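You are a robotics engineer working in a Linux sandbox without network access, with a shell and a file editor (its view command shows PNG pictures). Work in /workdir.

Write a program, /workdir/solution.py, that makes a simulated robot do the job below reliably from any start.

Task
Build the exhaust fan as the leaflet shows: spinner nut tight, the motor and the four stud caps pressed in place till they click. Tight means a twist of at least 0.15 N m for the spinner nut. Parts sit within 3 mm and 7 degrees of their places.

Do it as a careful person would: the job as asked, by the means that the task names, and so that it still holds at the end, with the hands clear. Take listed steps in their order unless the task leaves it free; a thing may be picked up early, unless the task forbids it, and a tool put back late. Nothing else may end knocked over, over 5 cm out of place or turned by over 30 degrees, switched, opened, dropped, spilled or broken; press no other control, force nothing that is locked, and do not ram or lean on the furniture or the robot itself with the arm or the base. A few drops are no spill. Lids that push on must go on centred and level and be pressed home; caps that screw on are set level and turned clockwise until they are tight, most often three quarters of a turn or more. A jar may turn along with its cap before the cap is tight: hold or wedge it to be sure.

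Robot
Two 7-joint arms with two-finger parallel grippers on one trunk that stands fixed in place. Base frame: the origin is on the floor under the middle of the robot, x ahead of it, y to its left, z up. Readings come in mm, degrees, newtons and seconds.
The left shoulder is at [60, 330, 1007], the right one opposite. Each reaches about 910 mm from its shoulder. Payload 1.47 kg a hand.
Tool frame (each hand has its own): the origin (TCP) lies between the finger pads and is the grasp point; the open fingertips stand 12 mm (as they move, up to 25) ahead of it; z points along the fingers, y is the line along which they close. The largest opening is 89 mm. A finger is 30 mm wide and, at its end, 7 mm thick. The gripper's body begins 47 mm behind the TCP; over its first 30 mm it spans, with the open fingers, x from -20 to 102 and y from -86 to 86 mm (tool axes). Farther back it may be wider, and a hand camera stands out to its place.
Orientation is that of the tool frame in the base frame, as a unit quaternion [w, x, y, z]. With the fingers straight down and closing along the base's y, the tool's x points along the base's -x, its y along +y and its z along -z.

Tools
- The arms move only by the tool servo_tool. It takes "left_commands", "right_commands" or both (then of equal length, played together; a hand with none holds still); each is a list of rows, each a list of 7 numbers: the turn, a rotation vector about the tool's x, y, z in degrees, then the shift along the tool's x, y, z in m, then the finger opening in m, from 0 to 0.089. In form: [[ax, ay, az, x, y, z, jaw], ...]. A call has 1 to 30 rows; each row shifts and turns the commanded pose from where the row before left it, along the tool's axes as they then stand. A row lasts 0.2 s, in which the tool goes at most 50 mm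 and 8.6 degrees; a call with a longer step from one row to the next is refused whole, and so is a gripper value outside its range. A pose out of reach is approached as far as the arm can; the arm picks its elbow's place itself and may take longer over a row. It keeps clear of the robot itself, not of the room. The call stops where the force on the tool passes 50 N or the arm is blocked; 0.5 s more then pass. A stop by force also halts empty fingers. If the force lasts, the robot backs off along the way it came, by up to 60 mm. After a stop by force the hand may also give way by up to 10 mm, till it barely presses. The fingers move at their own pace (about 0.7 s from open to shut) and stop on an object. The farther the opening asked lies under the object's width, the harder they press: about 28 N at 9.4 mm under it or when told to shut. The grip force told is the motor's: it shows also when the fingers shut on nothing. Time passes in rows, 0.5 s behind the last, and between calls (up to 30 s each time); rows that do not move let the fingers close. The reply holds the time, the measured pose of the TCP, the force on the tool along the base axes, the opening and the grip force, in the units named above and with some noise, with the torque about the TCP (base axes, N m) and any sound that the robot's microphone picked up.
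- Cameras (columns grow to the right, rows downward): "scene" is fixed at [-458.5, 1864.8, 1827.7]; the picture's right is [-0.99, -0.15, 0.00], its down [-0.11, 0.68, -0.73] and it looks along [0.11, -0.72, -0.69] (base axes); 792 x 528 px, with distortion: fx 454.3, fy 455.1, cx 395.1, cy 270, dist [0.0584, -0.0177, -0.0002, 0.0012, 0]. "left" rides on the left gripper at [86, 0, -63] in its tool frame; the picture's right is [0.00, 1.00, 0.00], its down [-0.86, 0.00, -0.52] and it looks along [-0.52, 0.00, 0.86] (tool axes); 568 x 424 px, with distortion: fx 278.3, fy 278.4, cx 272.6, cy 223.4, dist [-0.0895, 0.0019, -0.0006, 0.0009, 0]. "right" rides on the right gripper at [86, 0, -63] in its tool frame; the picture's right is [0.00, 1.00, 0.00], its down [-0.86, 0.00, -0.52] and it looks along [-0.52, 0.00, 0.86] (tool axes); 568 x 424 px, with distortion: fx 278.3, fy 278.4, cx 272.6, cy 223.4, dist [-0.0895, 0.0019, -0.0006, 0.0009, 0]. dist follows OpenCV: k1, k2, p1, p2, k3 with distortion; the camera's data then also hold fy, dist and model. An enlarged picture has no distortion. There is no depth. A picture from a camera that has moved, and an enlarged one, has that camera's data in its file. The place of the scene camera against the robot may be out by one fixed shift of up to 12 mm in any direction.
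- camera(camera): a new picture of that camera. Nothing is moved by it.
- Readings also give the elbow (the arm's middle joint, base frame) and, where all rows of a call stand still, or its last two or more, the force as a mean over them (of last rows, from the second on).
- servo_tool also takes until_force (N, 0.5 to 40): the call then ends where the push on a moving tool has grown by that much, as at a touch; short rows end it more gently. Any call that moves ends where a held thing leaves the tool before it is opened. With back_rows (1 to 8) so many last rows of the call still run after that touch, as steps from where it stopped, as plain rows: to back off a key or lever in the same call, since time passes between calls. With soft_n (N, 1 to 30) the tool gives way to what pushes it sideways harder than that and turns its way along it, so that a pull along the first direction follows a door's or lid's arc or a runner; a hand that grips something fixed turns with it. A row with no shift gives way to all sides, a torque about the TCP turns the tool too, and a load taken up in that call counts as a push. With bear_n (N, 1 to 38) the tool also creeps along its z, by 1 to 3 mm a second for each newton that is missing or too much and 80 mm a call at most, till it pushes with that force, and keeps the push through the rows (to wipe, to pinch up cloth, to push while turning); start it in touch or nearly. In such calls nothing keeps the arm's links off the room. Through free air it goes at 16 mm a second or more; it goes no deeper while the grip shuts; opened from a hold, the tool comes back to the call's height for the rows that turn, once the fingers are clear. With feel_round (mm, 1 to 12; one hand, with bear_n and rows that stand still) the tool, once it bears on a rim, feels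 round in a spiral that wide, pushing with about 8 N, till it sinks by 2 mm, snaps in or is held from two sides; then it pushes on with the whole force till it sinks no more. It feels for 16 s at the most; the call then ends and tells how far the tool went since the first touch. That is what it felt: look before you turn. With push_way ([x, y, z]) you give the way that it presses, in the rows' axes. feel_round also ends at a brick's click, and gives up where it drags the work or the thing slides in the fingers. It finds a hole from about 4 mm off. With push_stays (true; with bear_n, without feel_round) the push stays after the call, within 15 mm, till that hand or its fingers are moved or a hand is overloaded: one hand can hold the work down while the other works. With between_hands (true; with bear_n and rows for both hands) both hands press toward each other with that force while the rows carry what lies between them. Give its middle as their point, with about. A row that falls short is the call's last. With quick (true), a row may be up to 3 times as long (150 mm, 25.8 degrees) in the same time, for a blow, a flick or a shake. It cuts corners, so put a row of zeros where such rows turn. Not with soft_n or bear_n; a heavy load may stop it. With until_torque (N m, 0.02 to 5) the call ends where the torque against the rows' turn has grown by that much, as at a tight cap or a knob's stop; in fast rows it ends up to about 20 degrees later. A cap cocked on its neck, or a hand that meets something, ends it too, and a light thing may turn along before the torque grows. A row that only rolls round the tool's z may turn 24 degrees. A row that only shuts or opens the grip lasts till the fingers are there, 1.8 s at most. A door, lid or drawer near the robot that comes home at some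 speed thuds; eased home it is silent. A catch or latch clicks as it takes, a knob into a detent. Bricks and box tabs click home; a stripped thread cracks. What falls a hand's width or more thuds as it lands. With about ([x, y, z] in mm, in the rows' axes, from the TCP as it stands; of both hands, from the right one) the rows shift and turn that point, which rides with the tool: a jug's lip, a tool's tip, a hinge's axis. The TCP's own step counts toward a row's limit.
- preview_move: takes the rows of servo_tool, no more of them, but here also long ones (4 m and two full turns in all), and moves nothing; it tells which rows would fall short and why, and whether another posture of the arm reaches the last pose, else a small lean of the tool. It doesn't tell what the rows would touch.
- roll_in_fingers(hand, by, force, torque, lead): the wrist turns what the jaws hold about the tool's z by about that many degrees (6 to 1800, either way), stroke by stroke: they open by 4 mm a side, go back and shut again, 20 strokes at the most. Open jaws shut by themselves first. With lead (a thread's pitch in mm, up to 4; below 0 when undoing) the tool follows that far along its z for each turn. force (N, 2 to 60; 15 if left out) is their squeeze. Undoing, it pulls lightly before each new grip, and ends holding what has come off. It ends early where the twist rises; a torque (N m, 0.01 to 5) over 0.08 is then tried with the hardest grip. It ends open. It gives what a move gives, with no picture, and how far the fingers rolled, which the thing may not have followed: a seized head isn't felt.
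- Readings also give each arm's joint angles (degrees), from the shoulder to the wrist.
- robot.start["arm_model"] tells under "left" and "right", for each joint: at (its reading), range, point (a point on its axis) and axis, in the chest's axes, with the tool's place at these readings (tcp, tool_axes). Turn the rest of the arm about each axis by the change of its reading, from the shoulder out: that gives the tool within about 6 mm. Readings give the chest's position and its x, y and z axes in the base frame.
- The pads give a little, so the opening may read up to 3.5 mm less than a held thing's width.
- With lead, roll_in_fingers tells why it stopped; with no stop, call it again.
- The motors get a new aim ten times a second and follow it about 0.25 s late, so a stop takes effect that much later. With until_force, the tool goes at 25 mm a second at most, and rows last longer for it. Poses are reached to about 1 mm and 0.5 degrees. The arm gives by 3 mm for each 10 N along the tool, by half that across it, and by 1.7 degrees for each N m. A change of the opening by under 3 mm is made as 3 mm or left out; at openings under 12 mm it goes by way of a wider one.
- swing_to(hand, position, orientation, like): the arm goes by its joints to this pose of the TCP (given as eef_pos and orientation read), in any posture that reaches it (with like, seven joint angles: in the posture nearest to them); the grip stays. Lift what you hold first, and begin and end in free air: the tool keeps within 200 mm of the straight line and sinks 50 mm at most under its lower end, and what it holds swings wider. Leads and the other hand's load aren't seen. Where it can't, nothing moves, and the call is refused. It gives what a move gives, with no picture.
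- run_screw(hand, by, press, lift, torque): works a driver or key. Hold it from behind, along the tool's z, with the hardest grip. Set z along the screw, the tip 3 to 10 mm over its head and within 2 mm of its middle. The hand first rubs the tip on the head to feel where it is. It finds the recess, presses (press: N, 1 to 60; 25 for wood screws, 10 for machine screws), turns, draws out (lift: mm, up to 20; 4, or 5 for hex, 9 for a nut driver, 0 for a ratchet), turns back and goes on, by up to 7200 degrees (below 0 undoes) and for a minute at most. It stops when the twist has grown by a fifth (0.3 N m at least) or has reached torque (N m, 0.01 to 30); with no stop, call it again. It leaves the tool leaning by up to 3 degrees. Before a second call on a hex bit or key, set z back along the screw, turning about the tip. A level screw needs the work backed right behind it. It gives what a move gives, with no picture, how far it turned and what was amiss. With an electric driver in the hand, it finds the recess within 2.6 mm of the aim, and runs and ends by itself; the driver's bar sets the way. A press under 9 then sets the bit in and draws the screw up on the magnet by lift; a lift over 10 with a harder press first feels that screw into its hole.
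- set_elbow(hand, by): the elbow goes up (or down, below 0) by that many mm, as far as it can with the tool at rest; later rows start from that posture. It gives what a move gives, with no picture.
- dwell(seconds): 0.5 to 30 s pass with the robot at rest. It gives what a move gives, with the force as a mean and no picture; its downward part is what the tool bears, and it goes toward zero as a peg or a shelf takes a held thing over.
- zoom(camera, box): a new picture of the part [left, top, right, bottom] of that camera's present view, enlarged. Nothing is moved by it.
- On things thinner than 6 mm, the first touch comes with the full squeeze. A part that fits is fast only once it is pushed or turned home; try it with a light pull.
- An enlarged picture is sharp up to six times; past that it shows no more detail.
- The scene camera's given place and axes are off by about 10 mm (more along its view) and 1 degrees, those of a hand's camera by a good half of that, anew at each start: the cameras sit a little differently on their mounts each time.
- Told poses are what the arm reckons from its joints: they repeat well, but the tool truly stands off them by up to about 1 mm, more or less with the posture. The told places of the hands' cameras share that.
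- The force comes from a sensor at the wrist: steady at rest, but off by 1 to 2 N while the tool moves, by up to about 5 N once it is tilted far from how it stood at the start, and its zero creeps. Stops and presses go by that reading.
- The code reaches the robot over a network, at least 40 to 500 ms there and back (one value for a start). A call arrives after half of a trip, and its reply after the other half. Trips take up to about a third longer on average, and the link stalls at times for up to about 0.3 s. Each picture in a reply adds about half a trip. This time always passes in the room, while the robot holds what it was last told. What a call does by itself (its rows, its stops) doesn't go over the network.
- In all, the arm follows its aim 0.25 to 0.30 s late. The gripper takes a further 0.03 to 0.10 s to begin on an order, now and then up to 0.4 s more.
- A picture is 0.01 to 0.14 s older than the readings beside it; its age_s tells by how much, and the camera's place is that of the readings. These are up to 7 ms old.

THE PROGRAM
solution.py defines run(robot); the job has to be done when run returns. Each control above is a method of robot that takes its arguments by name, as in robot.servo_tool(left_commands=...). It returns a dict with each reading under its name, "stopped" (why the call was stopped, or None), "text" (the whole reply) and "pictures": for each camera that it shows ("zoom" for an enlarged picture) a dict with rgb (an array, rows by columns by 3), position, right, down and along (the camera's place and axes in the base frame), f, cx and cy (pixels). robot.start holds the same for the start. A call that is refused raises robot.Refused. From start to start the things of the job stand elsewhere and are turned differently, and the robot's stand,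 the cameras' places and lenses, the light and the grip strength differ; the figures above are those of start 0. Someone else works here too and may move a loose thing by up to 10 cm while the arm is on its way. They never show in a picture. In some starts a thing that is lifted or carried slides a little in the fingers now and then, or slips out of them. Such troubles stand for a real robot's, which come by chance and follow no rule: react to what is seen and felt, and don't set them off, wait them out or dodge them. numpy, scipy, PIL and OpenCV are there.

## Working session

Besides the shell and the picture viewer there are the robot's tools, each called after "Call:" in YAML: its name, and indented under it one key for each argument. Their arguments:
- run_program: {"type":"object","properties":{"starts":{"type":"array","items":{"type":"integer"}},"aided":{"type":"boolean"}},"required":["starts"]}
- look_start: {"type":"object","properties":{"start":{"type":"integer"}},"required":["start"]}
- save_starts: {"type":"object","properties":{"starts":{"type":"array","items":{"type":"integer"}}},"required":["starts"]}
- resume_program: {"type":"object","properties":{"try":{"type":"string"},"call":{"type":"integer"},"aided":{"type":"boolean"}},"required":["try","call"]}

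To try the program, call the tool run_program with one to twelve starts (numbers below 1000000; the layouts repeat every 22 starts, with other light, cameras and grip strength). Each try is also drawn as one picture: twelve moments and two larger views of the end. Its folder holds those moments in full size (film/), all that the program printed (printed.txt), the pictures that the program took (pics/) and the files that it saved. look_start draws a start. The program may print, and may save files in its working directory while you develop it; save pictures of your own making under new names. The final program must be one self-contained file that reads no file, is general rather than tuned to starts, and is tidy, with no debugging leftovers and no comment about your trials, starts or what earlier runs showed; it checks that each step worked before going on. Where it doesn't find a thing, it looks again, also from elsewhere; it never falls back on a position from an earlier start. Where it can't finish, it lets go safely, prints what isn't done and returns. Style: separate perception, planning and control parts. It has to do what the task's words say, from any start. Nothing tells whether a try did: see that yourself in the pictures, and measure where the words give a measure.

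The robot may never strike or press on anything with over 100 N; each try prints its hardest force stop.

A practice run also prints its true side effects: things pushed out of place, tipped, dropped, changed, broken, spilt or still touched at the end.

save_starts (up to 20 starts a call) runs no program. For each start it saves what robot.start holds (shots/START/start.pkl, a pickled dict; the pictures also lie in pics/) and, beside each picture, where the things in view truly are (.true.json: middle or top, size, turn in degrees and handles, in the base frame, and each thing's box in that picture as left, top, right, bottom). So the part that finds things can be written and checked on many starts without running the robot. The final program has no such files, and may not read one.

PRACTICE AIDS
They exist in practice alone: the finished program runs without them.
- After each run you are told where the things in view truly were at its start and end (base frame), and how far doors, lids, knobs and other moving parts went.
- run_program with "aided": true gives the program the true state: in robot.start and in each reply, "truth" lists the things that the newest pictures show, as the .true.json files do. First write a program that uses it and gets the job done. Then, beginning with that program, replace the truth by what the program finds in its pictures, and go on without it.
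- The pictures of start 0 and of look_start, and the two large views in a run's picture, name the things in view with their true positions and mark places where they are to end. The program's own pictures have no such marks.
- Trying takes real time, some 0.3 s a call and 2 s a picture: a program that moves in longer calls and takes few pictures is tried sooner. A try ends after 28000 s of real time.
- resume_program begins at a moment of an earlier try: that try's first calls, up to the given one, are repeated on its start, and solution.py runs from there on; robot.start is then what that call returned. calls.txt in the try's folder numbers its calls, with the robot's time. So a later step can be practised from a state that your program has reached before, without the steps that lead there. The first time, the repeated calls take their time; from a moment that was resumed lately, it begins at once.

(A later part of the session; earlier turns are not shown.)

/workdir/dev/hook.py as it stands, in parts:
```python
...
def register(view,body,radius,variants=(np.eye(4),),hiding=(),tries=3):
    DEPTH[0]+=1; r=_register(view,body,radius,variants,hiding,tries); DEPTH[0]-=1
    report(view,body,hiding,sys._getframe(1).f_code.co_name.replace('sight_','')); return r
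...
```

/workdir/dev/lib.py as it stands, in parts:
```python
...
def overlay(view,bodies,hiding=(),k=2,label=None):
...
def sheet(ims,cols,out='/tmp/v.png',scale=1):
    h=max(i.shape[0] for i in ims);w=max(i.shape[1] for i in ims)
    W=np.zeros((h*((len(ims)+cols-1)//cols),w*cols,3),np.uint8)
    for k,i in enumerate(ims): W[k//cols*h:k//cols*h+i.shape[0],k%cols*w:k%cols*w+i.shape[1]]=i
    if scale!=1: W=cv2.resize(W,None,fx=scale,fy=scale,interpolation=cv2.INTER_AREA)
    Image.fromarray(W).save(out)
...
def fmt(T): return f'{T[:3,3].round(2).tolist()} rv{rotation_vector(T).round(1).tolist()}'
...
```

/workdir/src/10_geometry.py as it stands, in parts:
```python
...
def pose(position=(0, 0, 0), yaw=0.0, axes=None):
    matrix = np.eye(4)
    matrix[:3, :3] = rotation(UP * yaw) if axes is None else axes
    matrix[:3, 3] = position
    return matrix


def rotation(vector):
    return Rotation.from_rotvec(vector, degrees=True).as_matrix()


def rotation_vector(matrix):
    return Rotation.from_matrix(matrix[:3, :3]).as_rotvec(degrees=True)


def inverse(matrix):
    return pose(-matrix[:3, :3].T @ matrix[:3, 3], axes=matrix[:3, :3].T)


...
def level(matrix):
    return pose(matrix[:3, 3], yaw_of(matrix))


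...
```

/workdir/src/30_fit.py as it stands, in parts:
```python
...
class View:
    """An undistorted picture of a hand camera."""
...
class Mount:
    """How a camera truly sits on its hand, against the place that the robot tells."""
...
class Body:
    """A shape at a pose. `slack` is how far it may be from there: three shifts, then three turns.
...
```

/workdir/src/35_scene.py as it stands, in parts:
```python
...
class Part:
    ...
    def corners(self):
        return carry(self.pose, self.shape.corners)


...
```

View /tmp/v.png

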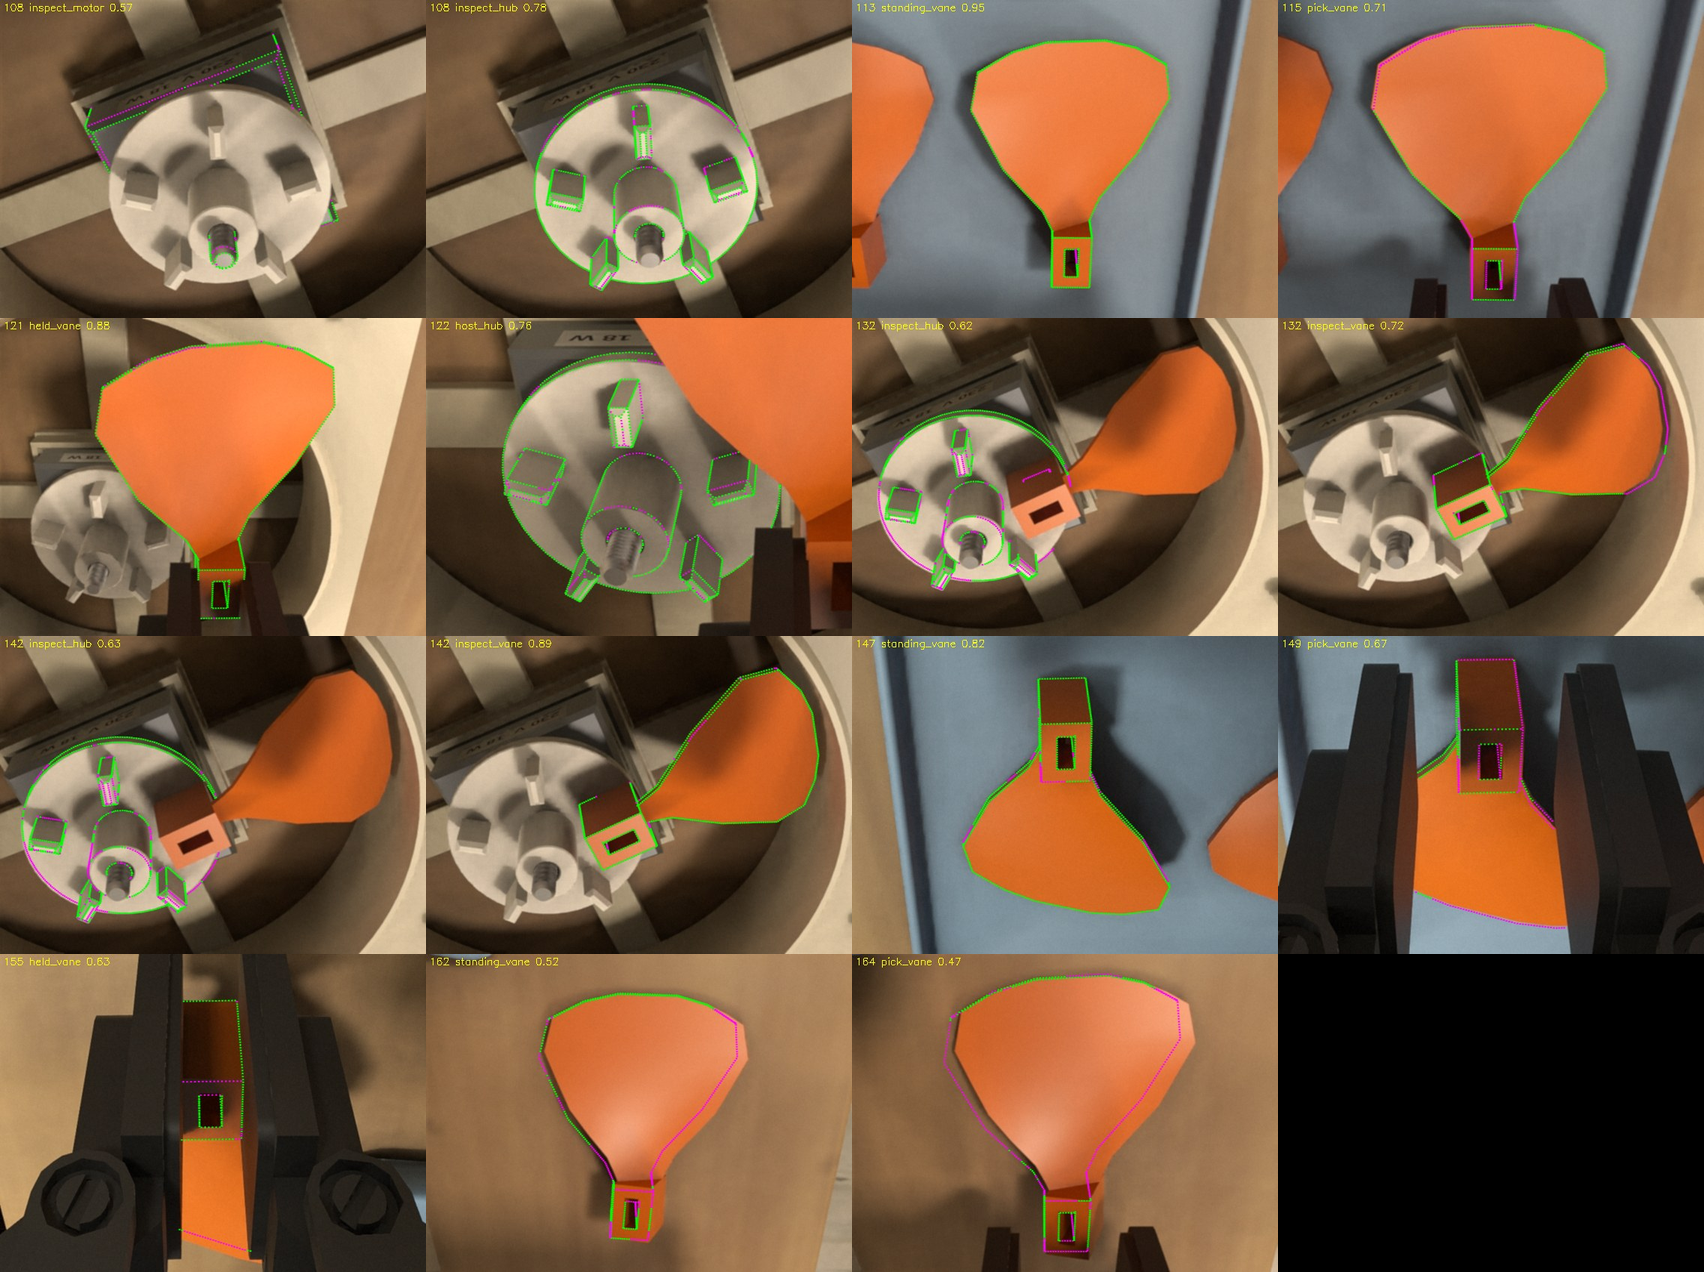

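```bash
cd /workdir/runs/013_start0; python3 - <<'E'
import pickle,numpy as np
L=pickle.load(open('rec.pkl','rb'))
print(L[0][2]['arm_model']['right']['range'])
last=None
for i,(n,kw,r) in enumerate(L):
    if n=='servo_tool' and 'right_commands' in kw and (i>143 or i<40 and len(kw['right_commands'])>5 or 70<i<90 and len(kw['right_commands'])>5): print(i,r['right_eef_pos'],r['right_joint angles'],r['right_elbow'])
print(L[160][2]['text'][-900:])
for i,(n,kw,r) in enumerate(L):
    if n=='servo_tool' and 'left_commands' in kw and len(kw['left_commands'])>7: print(i,r['left_eef_pos'],r['left_joint angles'],r['left_elbow'])
E
ls film
```

```text
[[-175.0, 175.0], [-116.0, 118.0], [-175.0, 175.0], [-3.0, 181.0], [-175.0, 175.0], [-95.0, 178.0], [-175.0, 175.0]]
11 [579.8, -330.3, 1037.8] [48.5, -9.6, -45.9, 119.0, -10.1, 48.1, 7.7] [79.9, -365.2, 1301.9]
24 [780.6, -111.0, 872.2] [37.0, 55.8, -32.0, 61.3, 20.7, 51.1, 19.5] [290.0, -190.9, 1134.8]
28 [782.8, -110.9, 773.9] [35.4, 63.8, -28.5, 62.9, 22.4, 41.0, 19.9] [304.9, -186.0, 1094.9]
30 [782.4, -111.6, 828.1] [37.1, 59.2, -31.8, 63.1, 23.1, 46.1, 19.2] [295.9, -185.9, 1118.9]
31 [531.6, 23.7, 828.7] [79.1, 31.6, -41.3, 114.9, 14.1, 26.1, 33.4] [129.2, -153.2, 1235.9]
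38 [478.6, -330.3, 980.6] [66.6, -35.5, -57.3, 133.2, -36.0, 61.8, 27.8] [42.2, -482.0, 1261.9]
74 [767.7, -220.1, 841.4] [159.8, -62.7, -126.6, 63.5, -48.1, 64.2, 1.1] [331.9, -384.9, 1112.9]
81 [524.7, -2.2, 812.3] [162.3, -43.1, -120.7, 111.1, -53.5, 45.5, 33.6] [282.9, -354.0, 1203.0]
88 [479.4, -329.5, 980.0] [72.2, -40.3, -60.4, 132.5, -41.4, 65.2, 32.0] [51.0, -506.0, 1247.1]
146 [586.7, -158.7, 836.5] [142.3, -52.7, -108.4, 102.6, -54.7, 68.1, -29.1] [282.9, -438.9, 1171.1]
148 [585.8, -157.5, 791.7] [143.7, -56.2, -112.3, 104.1, -59.0, 63.5, -27.6] [294.2, -442.1, 1153.1]
150 [586.3, -158.8, 771.2] [144.5, -57.8, -114.3, 104.2, -60.8, 61.8, -26.4] [299.0, -441.9, 1144.9]
151 [586.4, -158.6, 771.1] [144.9, -57.7, -114.5, 104.1, -61.0, 62.0, -26.2] [300.1, -439.9, 1145.1]
152 [586.4, -159.1, 823.1] [142.3, -53.8, -109.2, 103.5, -56.5, 66.7, -28.1] [285.9, -441.1, 1166.1]
153 [535.9, 56.9, 823.0] [175.1, -59.9, -113.0, 86.7, -59.3, 73.1, -19.0] [327.0, -304.1, 1136.0]
154 [535.4, 57.7, 783.9] [175.2, -64.6, -113.6, 87.2, -64.1, 71.2, -17.0] [337.0, -305.0, 1113.8]
156 [537.4, 56.6, 766.4] [175.7, -67.7, -113.5, 85.3, -65.2, 72.0, -16.8] [341.8, -303.0, 1098.9]
157 [537.5, 56.3, 765.5] [175.9, -67.9, -113.6, 84.8, -64.9, 72.4, -17.2] [342.1, -302.0, 1097.9]
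158 [537.1, 56.4, 792.6] [175.3, -65.8, -111.6, 84.7, -63.2, 74.6, -17.7] [337.9, -304.1, 1109.1]
159 [537.1, 55.5, 889.9] [174.5, -59.0, -105.5, 80.8, -57.3, 83.4, -20.5] [321.9, -305.0, 1146.0]
160 [494.7, -223.8, 958.4] [99.3, -43.3, -72.4, 126.7, -46.0, 67.5, 24.0] [140.1, -509.0, 1231.0]
ation: [-0.002, 0.996, 0.001, 0.086]
left_wrist_force: [0.1, 0.0, 0.2]
left_moment: [0.01, 0.04, 0.02]
left_finger_gap: 88.7
left_grip_force: 0.0
left_joint angles: [7.6, -16.9, -6.8, 134.5, -2.9, 52.4, 2.7]
left_elbow: [26.0, 341.1, 1302.1]
right_eef_pos: [494.7, -223.8, 958.4]
right_orientation: [-0.013, 0.976, 0.207, 0.065]
right_wrist_force: [0.0, -0.3, 0.5]
right_moment: [0.03, 0.0, 0.0]
right_finger_gap: 22.8
right_grip_force: 0.0
right_joint angles: [99.3, -43.3, -72.4, 126.7, -46.0, 67.5, 24.0]
right_elbow: [140.1, -509.0, 1231.0]
right joints allow a turn about the tool's z of: [180.0, -210.0]
the right forearm leant on something, up to 30 N
chest position: [0.1, 0.0, 1006.9]
chest axes: [[1.0, 0.0, 0.0], [0.0, 1.0, 0.0], [0.0, 0.0, 1.0]]
stops so far: 1
stopped in row 11 (right hand): the arm was blocked (forearm on something outside); the commanded pose is now the measured one
2 [580.3, 330.0, 1016.6] [19.2, -6.2, -18.6, 122.1, -3.3, 43.7, 2.4] [82.1, 340.0, 1303.9]
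19 [689.8, 109.0, 876.5] [26.3, 31.1, -8.1, 96.8, 7.8, 33.1, -5.6] [238.9, 250.1, 1230.9]
23 [480.0, 329.1, 979.5] [22.1, -18.5, -20.3, 135.3, -8.5, 52.1, 6.9] [23.9, 363.9, 1300.1]
39 [539.1, 22.7, 870.6] [35.5, 24.4, -3.3, 100.9, 1.7, 54.7, 31.6] [199.1, 234.1, 1251.8]
43 [536.2, 22.5, 769.0] [37.0, 33.8, -4.5, 105.0, 3.7, 41.3, 30.8] [227.1, 209.0, 1220.8]
64 [700.1, 104.9, 794.1] [22.3, 53.3, -4.9, 66.0, 4.6, 60.9, 20.2] [308.0, 232.8, 1139.9]
65 [700.1, 104.3, 793.3] [22.3, 53.9, -4.8, 65.1, 4.3, 61.7, 20.3] [309.0, 232.0, 1138.2]
73 [480.0, 327.6, 980.2] [9.9, -17.4, -8.9, 135.1, -3.5, 52.1, 3.4] [23.9, 345.0, 1302.1]
89 [532.5, 0.9, 833.9] [28.3, 28.9, 7.6, 100.7, -4.8, 50.8, 2.2] [221.9, 235.0, 1238.1]
95 [530.0, 1.3, 850.9] [29.7, 26.9, 6.1, 100.7, -3.6, 52.6, 1.0] [213.0, 236.0, 1244.9]
96 [677.6, 121.8, 849.4] [16.9, 42.8, 2.5, 74.7, -2.0, 62.8, -13.7] [286.9, 258.9, 1186.0]
102 [702.4, 105.5, 798.0] [18.0, 53.3, 2.3, 65.2, -2.5, 61.5, -12.8] [312.9, 246.0, 1140.2]
111 [603.6, -59.1, 863.3] [25.4, 46.9, 16.5, 67.2, -12.8, 67.5, -57.2] [278.0, 210.2, 1170.1]
118 [602.0, -57.9, 855.4] [25.2, 47.3, 16.6, 67.8, -13.0, 67.0, -57.2] [279.0, 209.9, 1169.0]
130 [704.8, 83.8, 861.9] [20.1, 52.4, 1.5, 56.1, -1.2, 71.3, 0.2] [307.9, 237.9, 1143.9]
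134 [702.7, 80.2, 862.3] [14.9, 52.8, 12.3, 56.2, -10.4, 71.8, -59.0] [313.2, 250.9, 1143.1]
137 [701.7, 80.3, 814.7] [14.9, 55.6, 11.8, 59.0, -10.9, 66.8, -58.4] [318.8, 250.1, 1129.9]
140 [704.6, 83.6, 862.6] [20.1, 53.1, 1.8, 54.9, -1.7, 72.4, 0.5] [309.0, 237.1, 1141.1]
145 [481.8, 329.2, 981.1] [7.6, -17.0, -6.9, 134.8, -2.9, 52.2, 2.6] [25.0, 341.2, 1302.0]
161 [538.4, 54.5, 833.0] [24.2, 24.9, 6.4, 107.1, -3.7, 48.5, -57.8] [213.2, 255.1, 1251.0]
00_0s.png
01_24s.png
02_44s.png
03_61s.png
04_80s.png
05_99s.png
06_126s.png
07_154s.png
08_183s.png
09_218s.png
10_257s.png
11_295s.png
```

View /workdir/runs/013_start0/film.png

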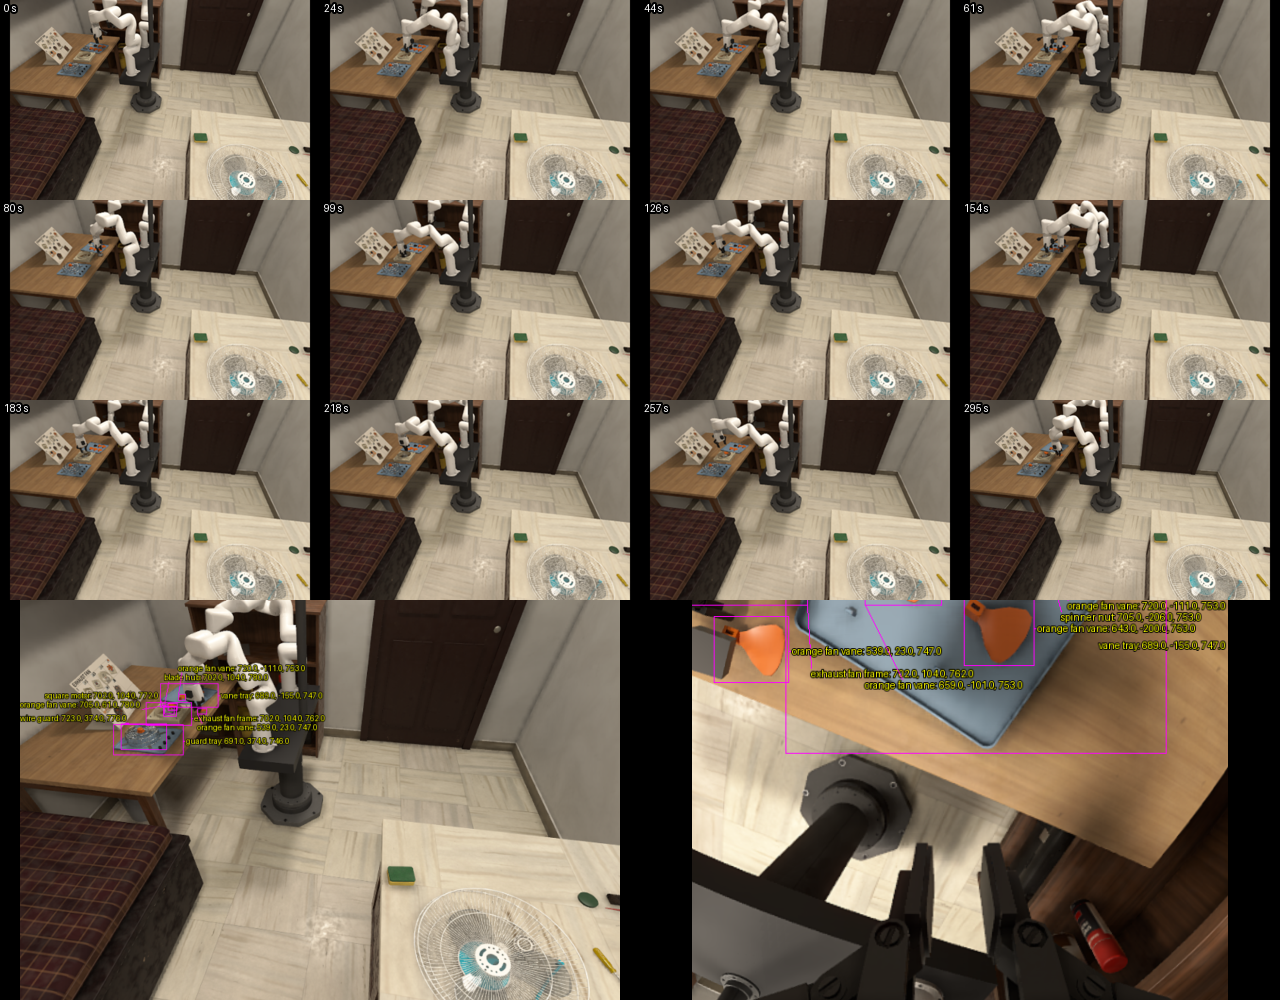

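```bash
cd /workdir/dev; cat > off.py <<'E'
from lib import *
np.set_printoptions(suppress=True,linewidth=200)
def views(run,cp=None,first=0):
    d=glob.glob(f'/workdir/runs/{run}*')[0]; L=pickle.load(open(d+'/rec.pkl','rb')); c=pickle.load(open(cp or sorted(glob.glob(d+'/cp_*.pkl'))[0],'rb')); V={}
    for i,(n,kw,r) in enumerate(L):
        if n=='zoom':
            M=Mount(); M.error=c['hands'][kw['camera']=='right'][0]; V[i+first]=View(r['pictures']['zoom'],M,last[kw['camera']+'_finger_gap'])
        else: last=r
    return V
E
cat > t5.py <<'E'
from off import *
V=views('013'); ims=[]
for i in (162,164):
    b=Body(VANE.shape,pose([541,47,741],-93),(10,10,5,20,20,10))
    vs=[pose(axes=rotation([r,p,0])) for r in range(-25,26,5) for p in (0,5,10)]
    register(V[i],b,8,vs,tries=6); P=inverse(level(b.pose))@b.pose; print(b.support,fmt(b.pose),rotation_vector(P).round(1),'low',np.sort(b.corners[:,2])[:5].round(1)); ims.append(overlay(V[i],[b],k=1))
sheet(ims,2)
from scipy.spatial import ConvexHull
H=ConvexHull(VANE.shape.corners)
for e,s in zip(H.equations,H.simplices):
    P=VANE.shape.corners[s]; a=np.linalg.norm(np.cross(P[1]-P[0],P[2]-P[0]))/2
    if a>60: print(e.round(2),'%.0f'%a,P.tolist())
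for s in range(22):
    st=pickle.load(open(f'/workdir/shots/{s}/start.pkl','rb')); print(s,st['left_joint angles'],st['left_elbow'][1],st['right_joint angles'],st['right_elbow'][1],st['left_eef_pos'],st['right_eef_pos'])
E
python3 t5.py
```

```text
0.8960698713336075 [536.54, 48.58, 742.88] rv[-4.5, 23.1, -89.5] [-17.6  11.7   0. ] low [739.7 739.7 739.8 740.1 740.1]
0.876783447265625 [536.18, 48.91, 742.6] rv[-4.9, 22.9, -89.5] [-17.8  11.3  -0. ] low [739.5 739.7 739.8 740.1 740.2]
[-0.   -0.01 -1.   -0.03] 148 [[7.5, -5.3, 0.0], [39.9, -25.0, 0.1], [-7.5, -5.3, 0.0]]
[ 0.   -0.   -1.   -0.02] 172 [[7.5, -5.3, 0.0], [7.5, 5.3, 0.0], [39.9, -25.0, 0.1]]
[ 0.    0.64 -0.77 -3.37] 191 [[-7.5, 5.3, 0.0], [7.5, 5.3, 0.0], [39.9, 25.0, 16.2]]
[ 0.07  0.57 -0.82 -3.5 ] 139 [[48.2, 23.0, 15.5], [7.5, 5.3, 0.0], [39.9, 25.0, 16.2]]
[ 0.07  0.07 -1.   -0.87] 159 [[48.2, -23.0, 0.8], [7.5, 5.3, 0.0], [39.9, -25.0, 0.1]]
[  0.    -0.64   0.77 -17.27] 191 [[7.5, -5.3, 18.0], [39.9, -25.0, 1.8], [-7.5, -5.3, 18.0]]
[  0.06  -0.57   0.82 -18.19] 140 [[7.5, -5.3, 18.0], [39.9, -25.0, 1.8], [48.2, -23.0, 2.6]]
[ 0.2   0.3  -0.93 -3.05] 353 [[54.0, 7.1, 10.4], [7.5, 5.3, 0.0], [54.0, -7.1, 5.9]]
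[ 0.19  0.26 -0.95 -2.78] 206 [[52.2, -15.0, 3.4], [7.5, 5.3, 0.0], [54.0, -7.1, 5.9]]
[ 0.17  0.22 -0.96 -2.5 ] 229 [[52.2, -15.0, 3.4], [48.2, -23.0, 0.8], [7.5, 5.3, 0.0]]
[  0.08  -0.08   0.99 -18.89] 159 [[48.2, 23.0, 17.2], [7.5, -5.3, 18.0], [39.9, 25.0, 18.0]]
[  0.17  -0.22   0.96 -19.72] 228 [[48.2, 23.0, 17.2], [7.5, -5.3, 18.0], [52.2, 15.0, 14.7]]
[  0.18  -0.37   0.91 -19.71] 218 [[52.2, -15.0, 5.1], [7.5, -5.3, 18.0], [48.2, -23.0, 2.6]]
[  0.19  -0.34   0.92 -19.82] 201 [[52.2, -15.0, 5.1], [7.5, -5.3, 18.0], [54.0, -7.1, 7.6]]
[ 0.18  0.38 -0.91 -3.36] 218 [[52.2, 15.0, 13.0], [48.2, 23.0, 15.5], [7.5, 5.3, 0.0]]
[ 0.19  0.35 -0.92 -3.27] 202 [[52.2, 15.0, 13.0], [54.0, 7.1, 10.4], [7.5, 5.3, 0.0]]
[  0.19  -0.26   0.95 -19.83] 206 [[54.0, 7.1, 12.2], [7.5, -5.3, 18.0], [52.2, 15.0, 14.7]]
[  0.2   -0.3    0.93 -19.87] 354 [[54.0, 7.1, 12.2], [7.5, -5.3, 18.0], [54.0, -7.1, 7.6]]
[ 0.  0. -1. -0.] 80 [[-7.5, 5.3, 0.0], [7.5, -5.3, 0.0], [7.5, 5.3, 0.0]]
[ 0.  0. -1. -0.] 80 [[-7.5, 5.3, 0.0], [7.5, -5.3, 0.0], [-7.5, -5.3, 0.0]]
[-0.38 -0.92 -0.   -7.77] 462 [[39.9, -25.0, 1.8], [-7.5, -5.3, 18.0], [-7.5, -5.3, 0.0]]
[-1.   0.   0.  -7.5] 95 [[-7.5, 5.3, 18.0], [-7.5, 5.3, 0.0], [-7.5, -5.3, 0.0]]
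[-1.   0.   0.  -7.5] 95 [[-7.5, 5.3, 18.0], [-7.5, -5.3, 18.0], [-7.5, -5.3, 0.0]]
[ -0.  -0.   1. -18.] 80 [[-7.5, 5.3, 18.0], [7.5, -5.3, 18.0], [-7.5, -5.3, 18.0]]
[ -0.  -0.   1. -18.] 399 [[-7.5, 5.3, 18.0], [7.5, -5.3, 18.0], [39.9, 25.0, 18.0]]
[-0.38  0.92  0.   -7.77] 462 [[-7.5, 5.3, 18.0], [-7.5, 5.3, 0.0], [39.9, 25.0, 16.2]]
0 [38.6, -17.8, -15.3, 126.2, -4.9, 71.0, -154.4] 367.1 [82.0, -26.1, -49.1, 120.5, -19.8, 78.0, -139.7] -433.1 [422.3, 189.0, 1016.4] [427.9, -176.9, 1038.4]
1 [40.3, -12.1, -13.1, 113.5, -2.8, 78.2, -152.0] 347.1 [-36.4, -10.2, -4.5, 90.2, -0.8, 99.9, 139.0] -332.9 [438.2, 149.3, 1064.3] [358.9, -596.2, 1193.1]
2 [38.8, -17.5, -15.2, 124.6, -4.7, 72.4, -154.1] 366.0 [63.3, -31.2, -24.9, 121.5, -12.6, 87.3, -137.8] -438.9 [424.0, 186.4, 1025.1] [353.4, -167.9, 1095.3]
3 [61.3, -24.8, -22.8, 119.8, -9.4, 83.3, -138.6] 409.1 [-42.2, -36.8, -2.6, 140.4, -1.6, 76.4, 136.1] -242.1 [366.8, 136.8, 1083.0] [265.5, -539.7, 1021.1]
4 [86.6, -43.9, -46.0, 117.2, -30.1, 95.8, -133.5] 508.9 [-45.9, -31.4, 5.3, 111.4, 2.8, 99.9, 139.1] -248.9 [397.1, 237.5, 1097.5] [293.3, -508.2, 1172.5]
5 [60.5, -19.8, -21.2, 116.8, -7.1, 81.9, -138.5] 385.9 [77.0, -37.6, -43.4, 121.3, -24.9, 88.2, -138.7] -482.8 [375.5, 110.5, 1080.2] [400.8, -232.0, 1074.6]
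6 [78.5, -19.4, -60.4, 119.0, -17.7, 71.7, -154.7] 411.0 [60.7, -20.9, -21.4, 116.2, -7.5, 83.4, -138.6] -390.0 [483.9, 250.5, 1008.0] [373.4, -117.0, 1088.2]
7 [39.5, -15.3, -14.4, 120.8, -3.9, 74.1, -153.3] 358.0 [-42.5, -35.6, -2.3, 128.4, -1.4, 87.2, 135.8] -244.9 [430.0, 171.2, 1036.7] [264.5, -541.2, 1089.2]
8 [36.8, -22.0, -14.8, 116.6, -5.5, 84.8, -156.5] 378.2 [42.7, -8.0, -13.3, 113.5, -1.9, 74.2, -150.0] -332.0 [409.3, 216.1, 1096.5] [446.4, -121.0, 1039.4]
9 [79.3, -21.0, -62.9, 121.1, -19.9, 69.9, -155.0] 420.0 [82.2, -25.6, -50.2, 123.3, -20.2, 74.7, -139.6] -430.8 [485.1, 265.1, 993.4] [428.1, -175.3, 1018.7]
10 [38.7, -18.1, -14.7, 119.0, -4.6, 78.6, -154.4] 367.1 [82.0, -28.8, -47.2, 116.4, -20.8, 84.4, -139.3] -443.7 [422.8, 188.5, 1062.3] [422.4, -188.8, 1073.7]
11 [38.9, -17.8, -14.9, 120.2, -4.6, 77.1, -154.3] 366.3 [58.3, -25.7, -20.7, 119.0, -9.0, 85.2, -139.7] -410.2 [423.6, 186.4, 1053.1] [364.1, -146.3, 1093.6]
12 [44.6, -30.5, -22.9, 121.1, -11.4, 87.4, -154.9] 420.0 [47.3, -17.1, -9.8, 112.9, -2.9, 84.0, -141.8] -363.0 [386.6, 254.3, 1098.1] [377.8, -103.6, 1096.5]
13 [60.7, -20.2, -21.7, 119.5, -7.5, 79.6, -138.3] 387.9 [83.5, -27.5, -49.4, 119.2, -20.9, 80.0, -138.8] -439.1 [375.2, 113.0, 1064.8] [426.8, -178.9, 1048.6]
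14 [37.7, -22.4, -16.3, 126.2, -6.3, 75.4, -155.8] 381.1 [-67.6, 26.1, 93.8, 111.4, -27.4, 72.5, -144.6] -426.0 [410.6, 214.0, 1038.6] [521.7, -209.7, 987.6]
15 [39.2, -17.1, -14.9, 121.8, -4.5, 74.8, -153.9] 364.0 [8.6, -1.8, 3.6, 115.2, 0.1, 66.5, -167.8] -320.0 [425.3, 182.1, 1040.0] [514.0, -231.2, 990.2]
16 [39.6, -10.7, -13.0, 123.8, -2.6, 66.7, -152.2] 342.0 [92.0, -39.5, -60.5, 125.6, -34.3, 78.6, -134.1] -495.0 [438.2, 148.2, 993.1] [439.3, -220.2, 999.3]
17 [39.7, -14.0, -13.6, 114.5, -3.3, 79.0, -152.8] 352.9 [85.0, -38.6, -49.5, 113.8, -28.4, 93.2, -139.1] -489.0 [433.9, 161.7, 1068.3] [423.7, -245.9, 1097.2]
18 [26.7, -5.9, 2.1, 119.8, 0.2, 66.1, -151.3] 318.0 [109.8, -40.0, -86.4, 98.3, -40.0, 85.9, -152.1] -487.1 [448.1, 116.1, 989.6] [568.5, -333.9, 1021.5]
19 [40.4, -11.7, -13.1, 115.4, -2.7, 76.0, -151.9] 345.1 [58.7, -26.3, -21.2, 120.1, -9.2, 84.7, -139.6] -413.1 [438.8, 146.9, 1049.9] [362.6, -147.6, 1089.1]
20 [40.3, -10.5, -12.7, 117.9, -2.6, 72.4, -151.5] 340.9 [83.9, -25.9, -48.9, 115.4, -19.3, 82.8, -139.6] -430.9 [441.2, 140.8, 1027.6] [428.2, -174.2, 1068.3]
21 [40.8, -7.9, -11.8, 116.5, -1.7, 71.2, -150.3] 331.2 [80.6, -30.1, -49.9, 127.0, -23.5, 74.8, -138.6] -453.1 [446.1, 123.3, 1020.7] [419.7, -195.0, 1009.2]
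```

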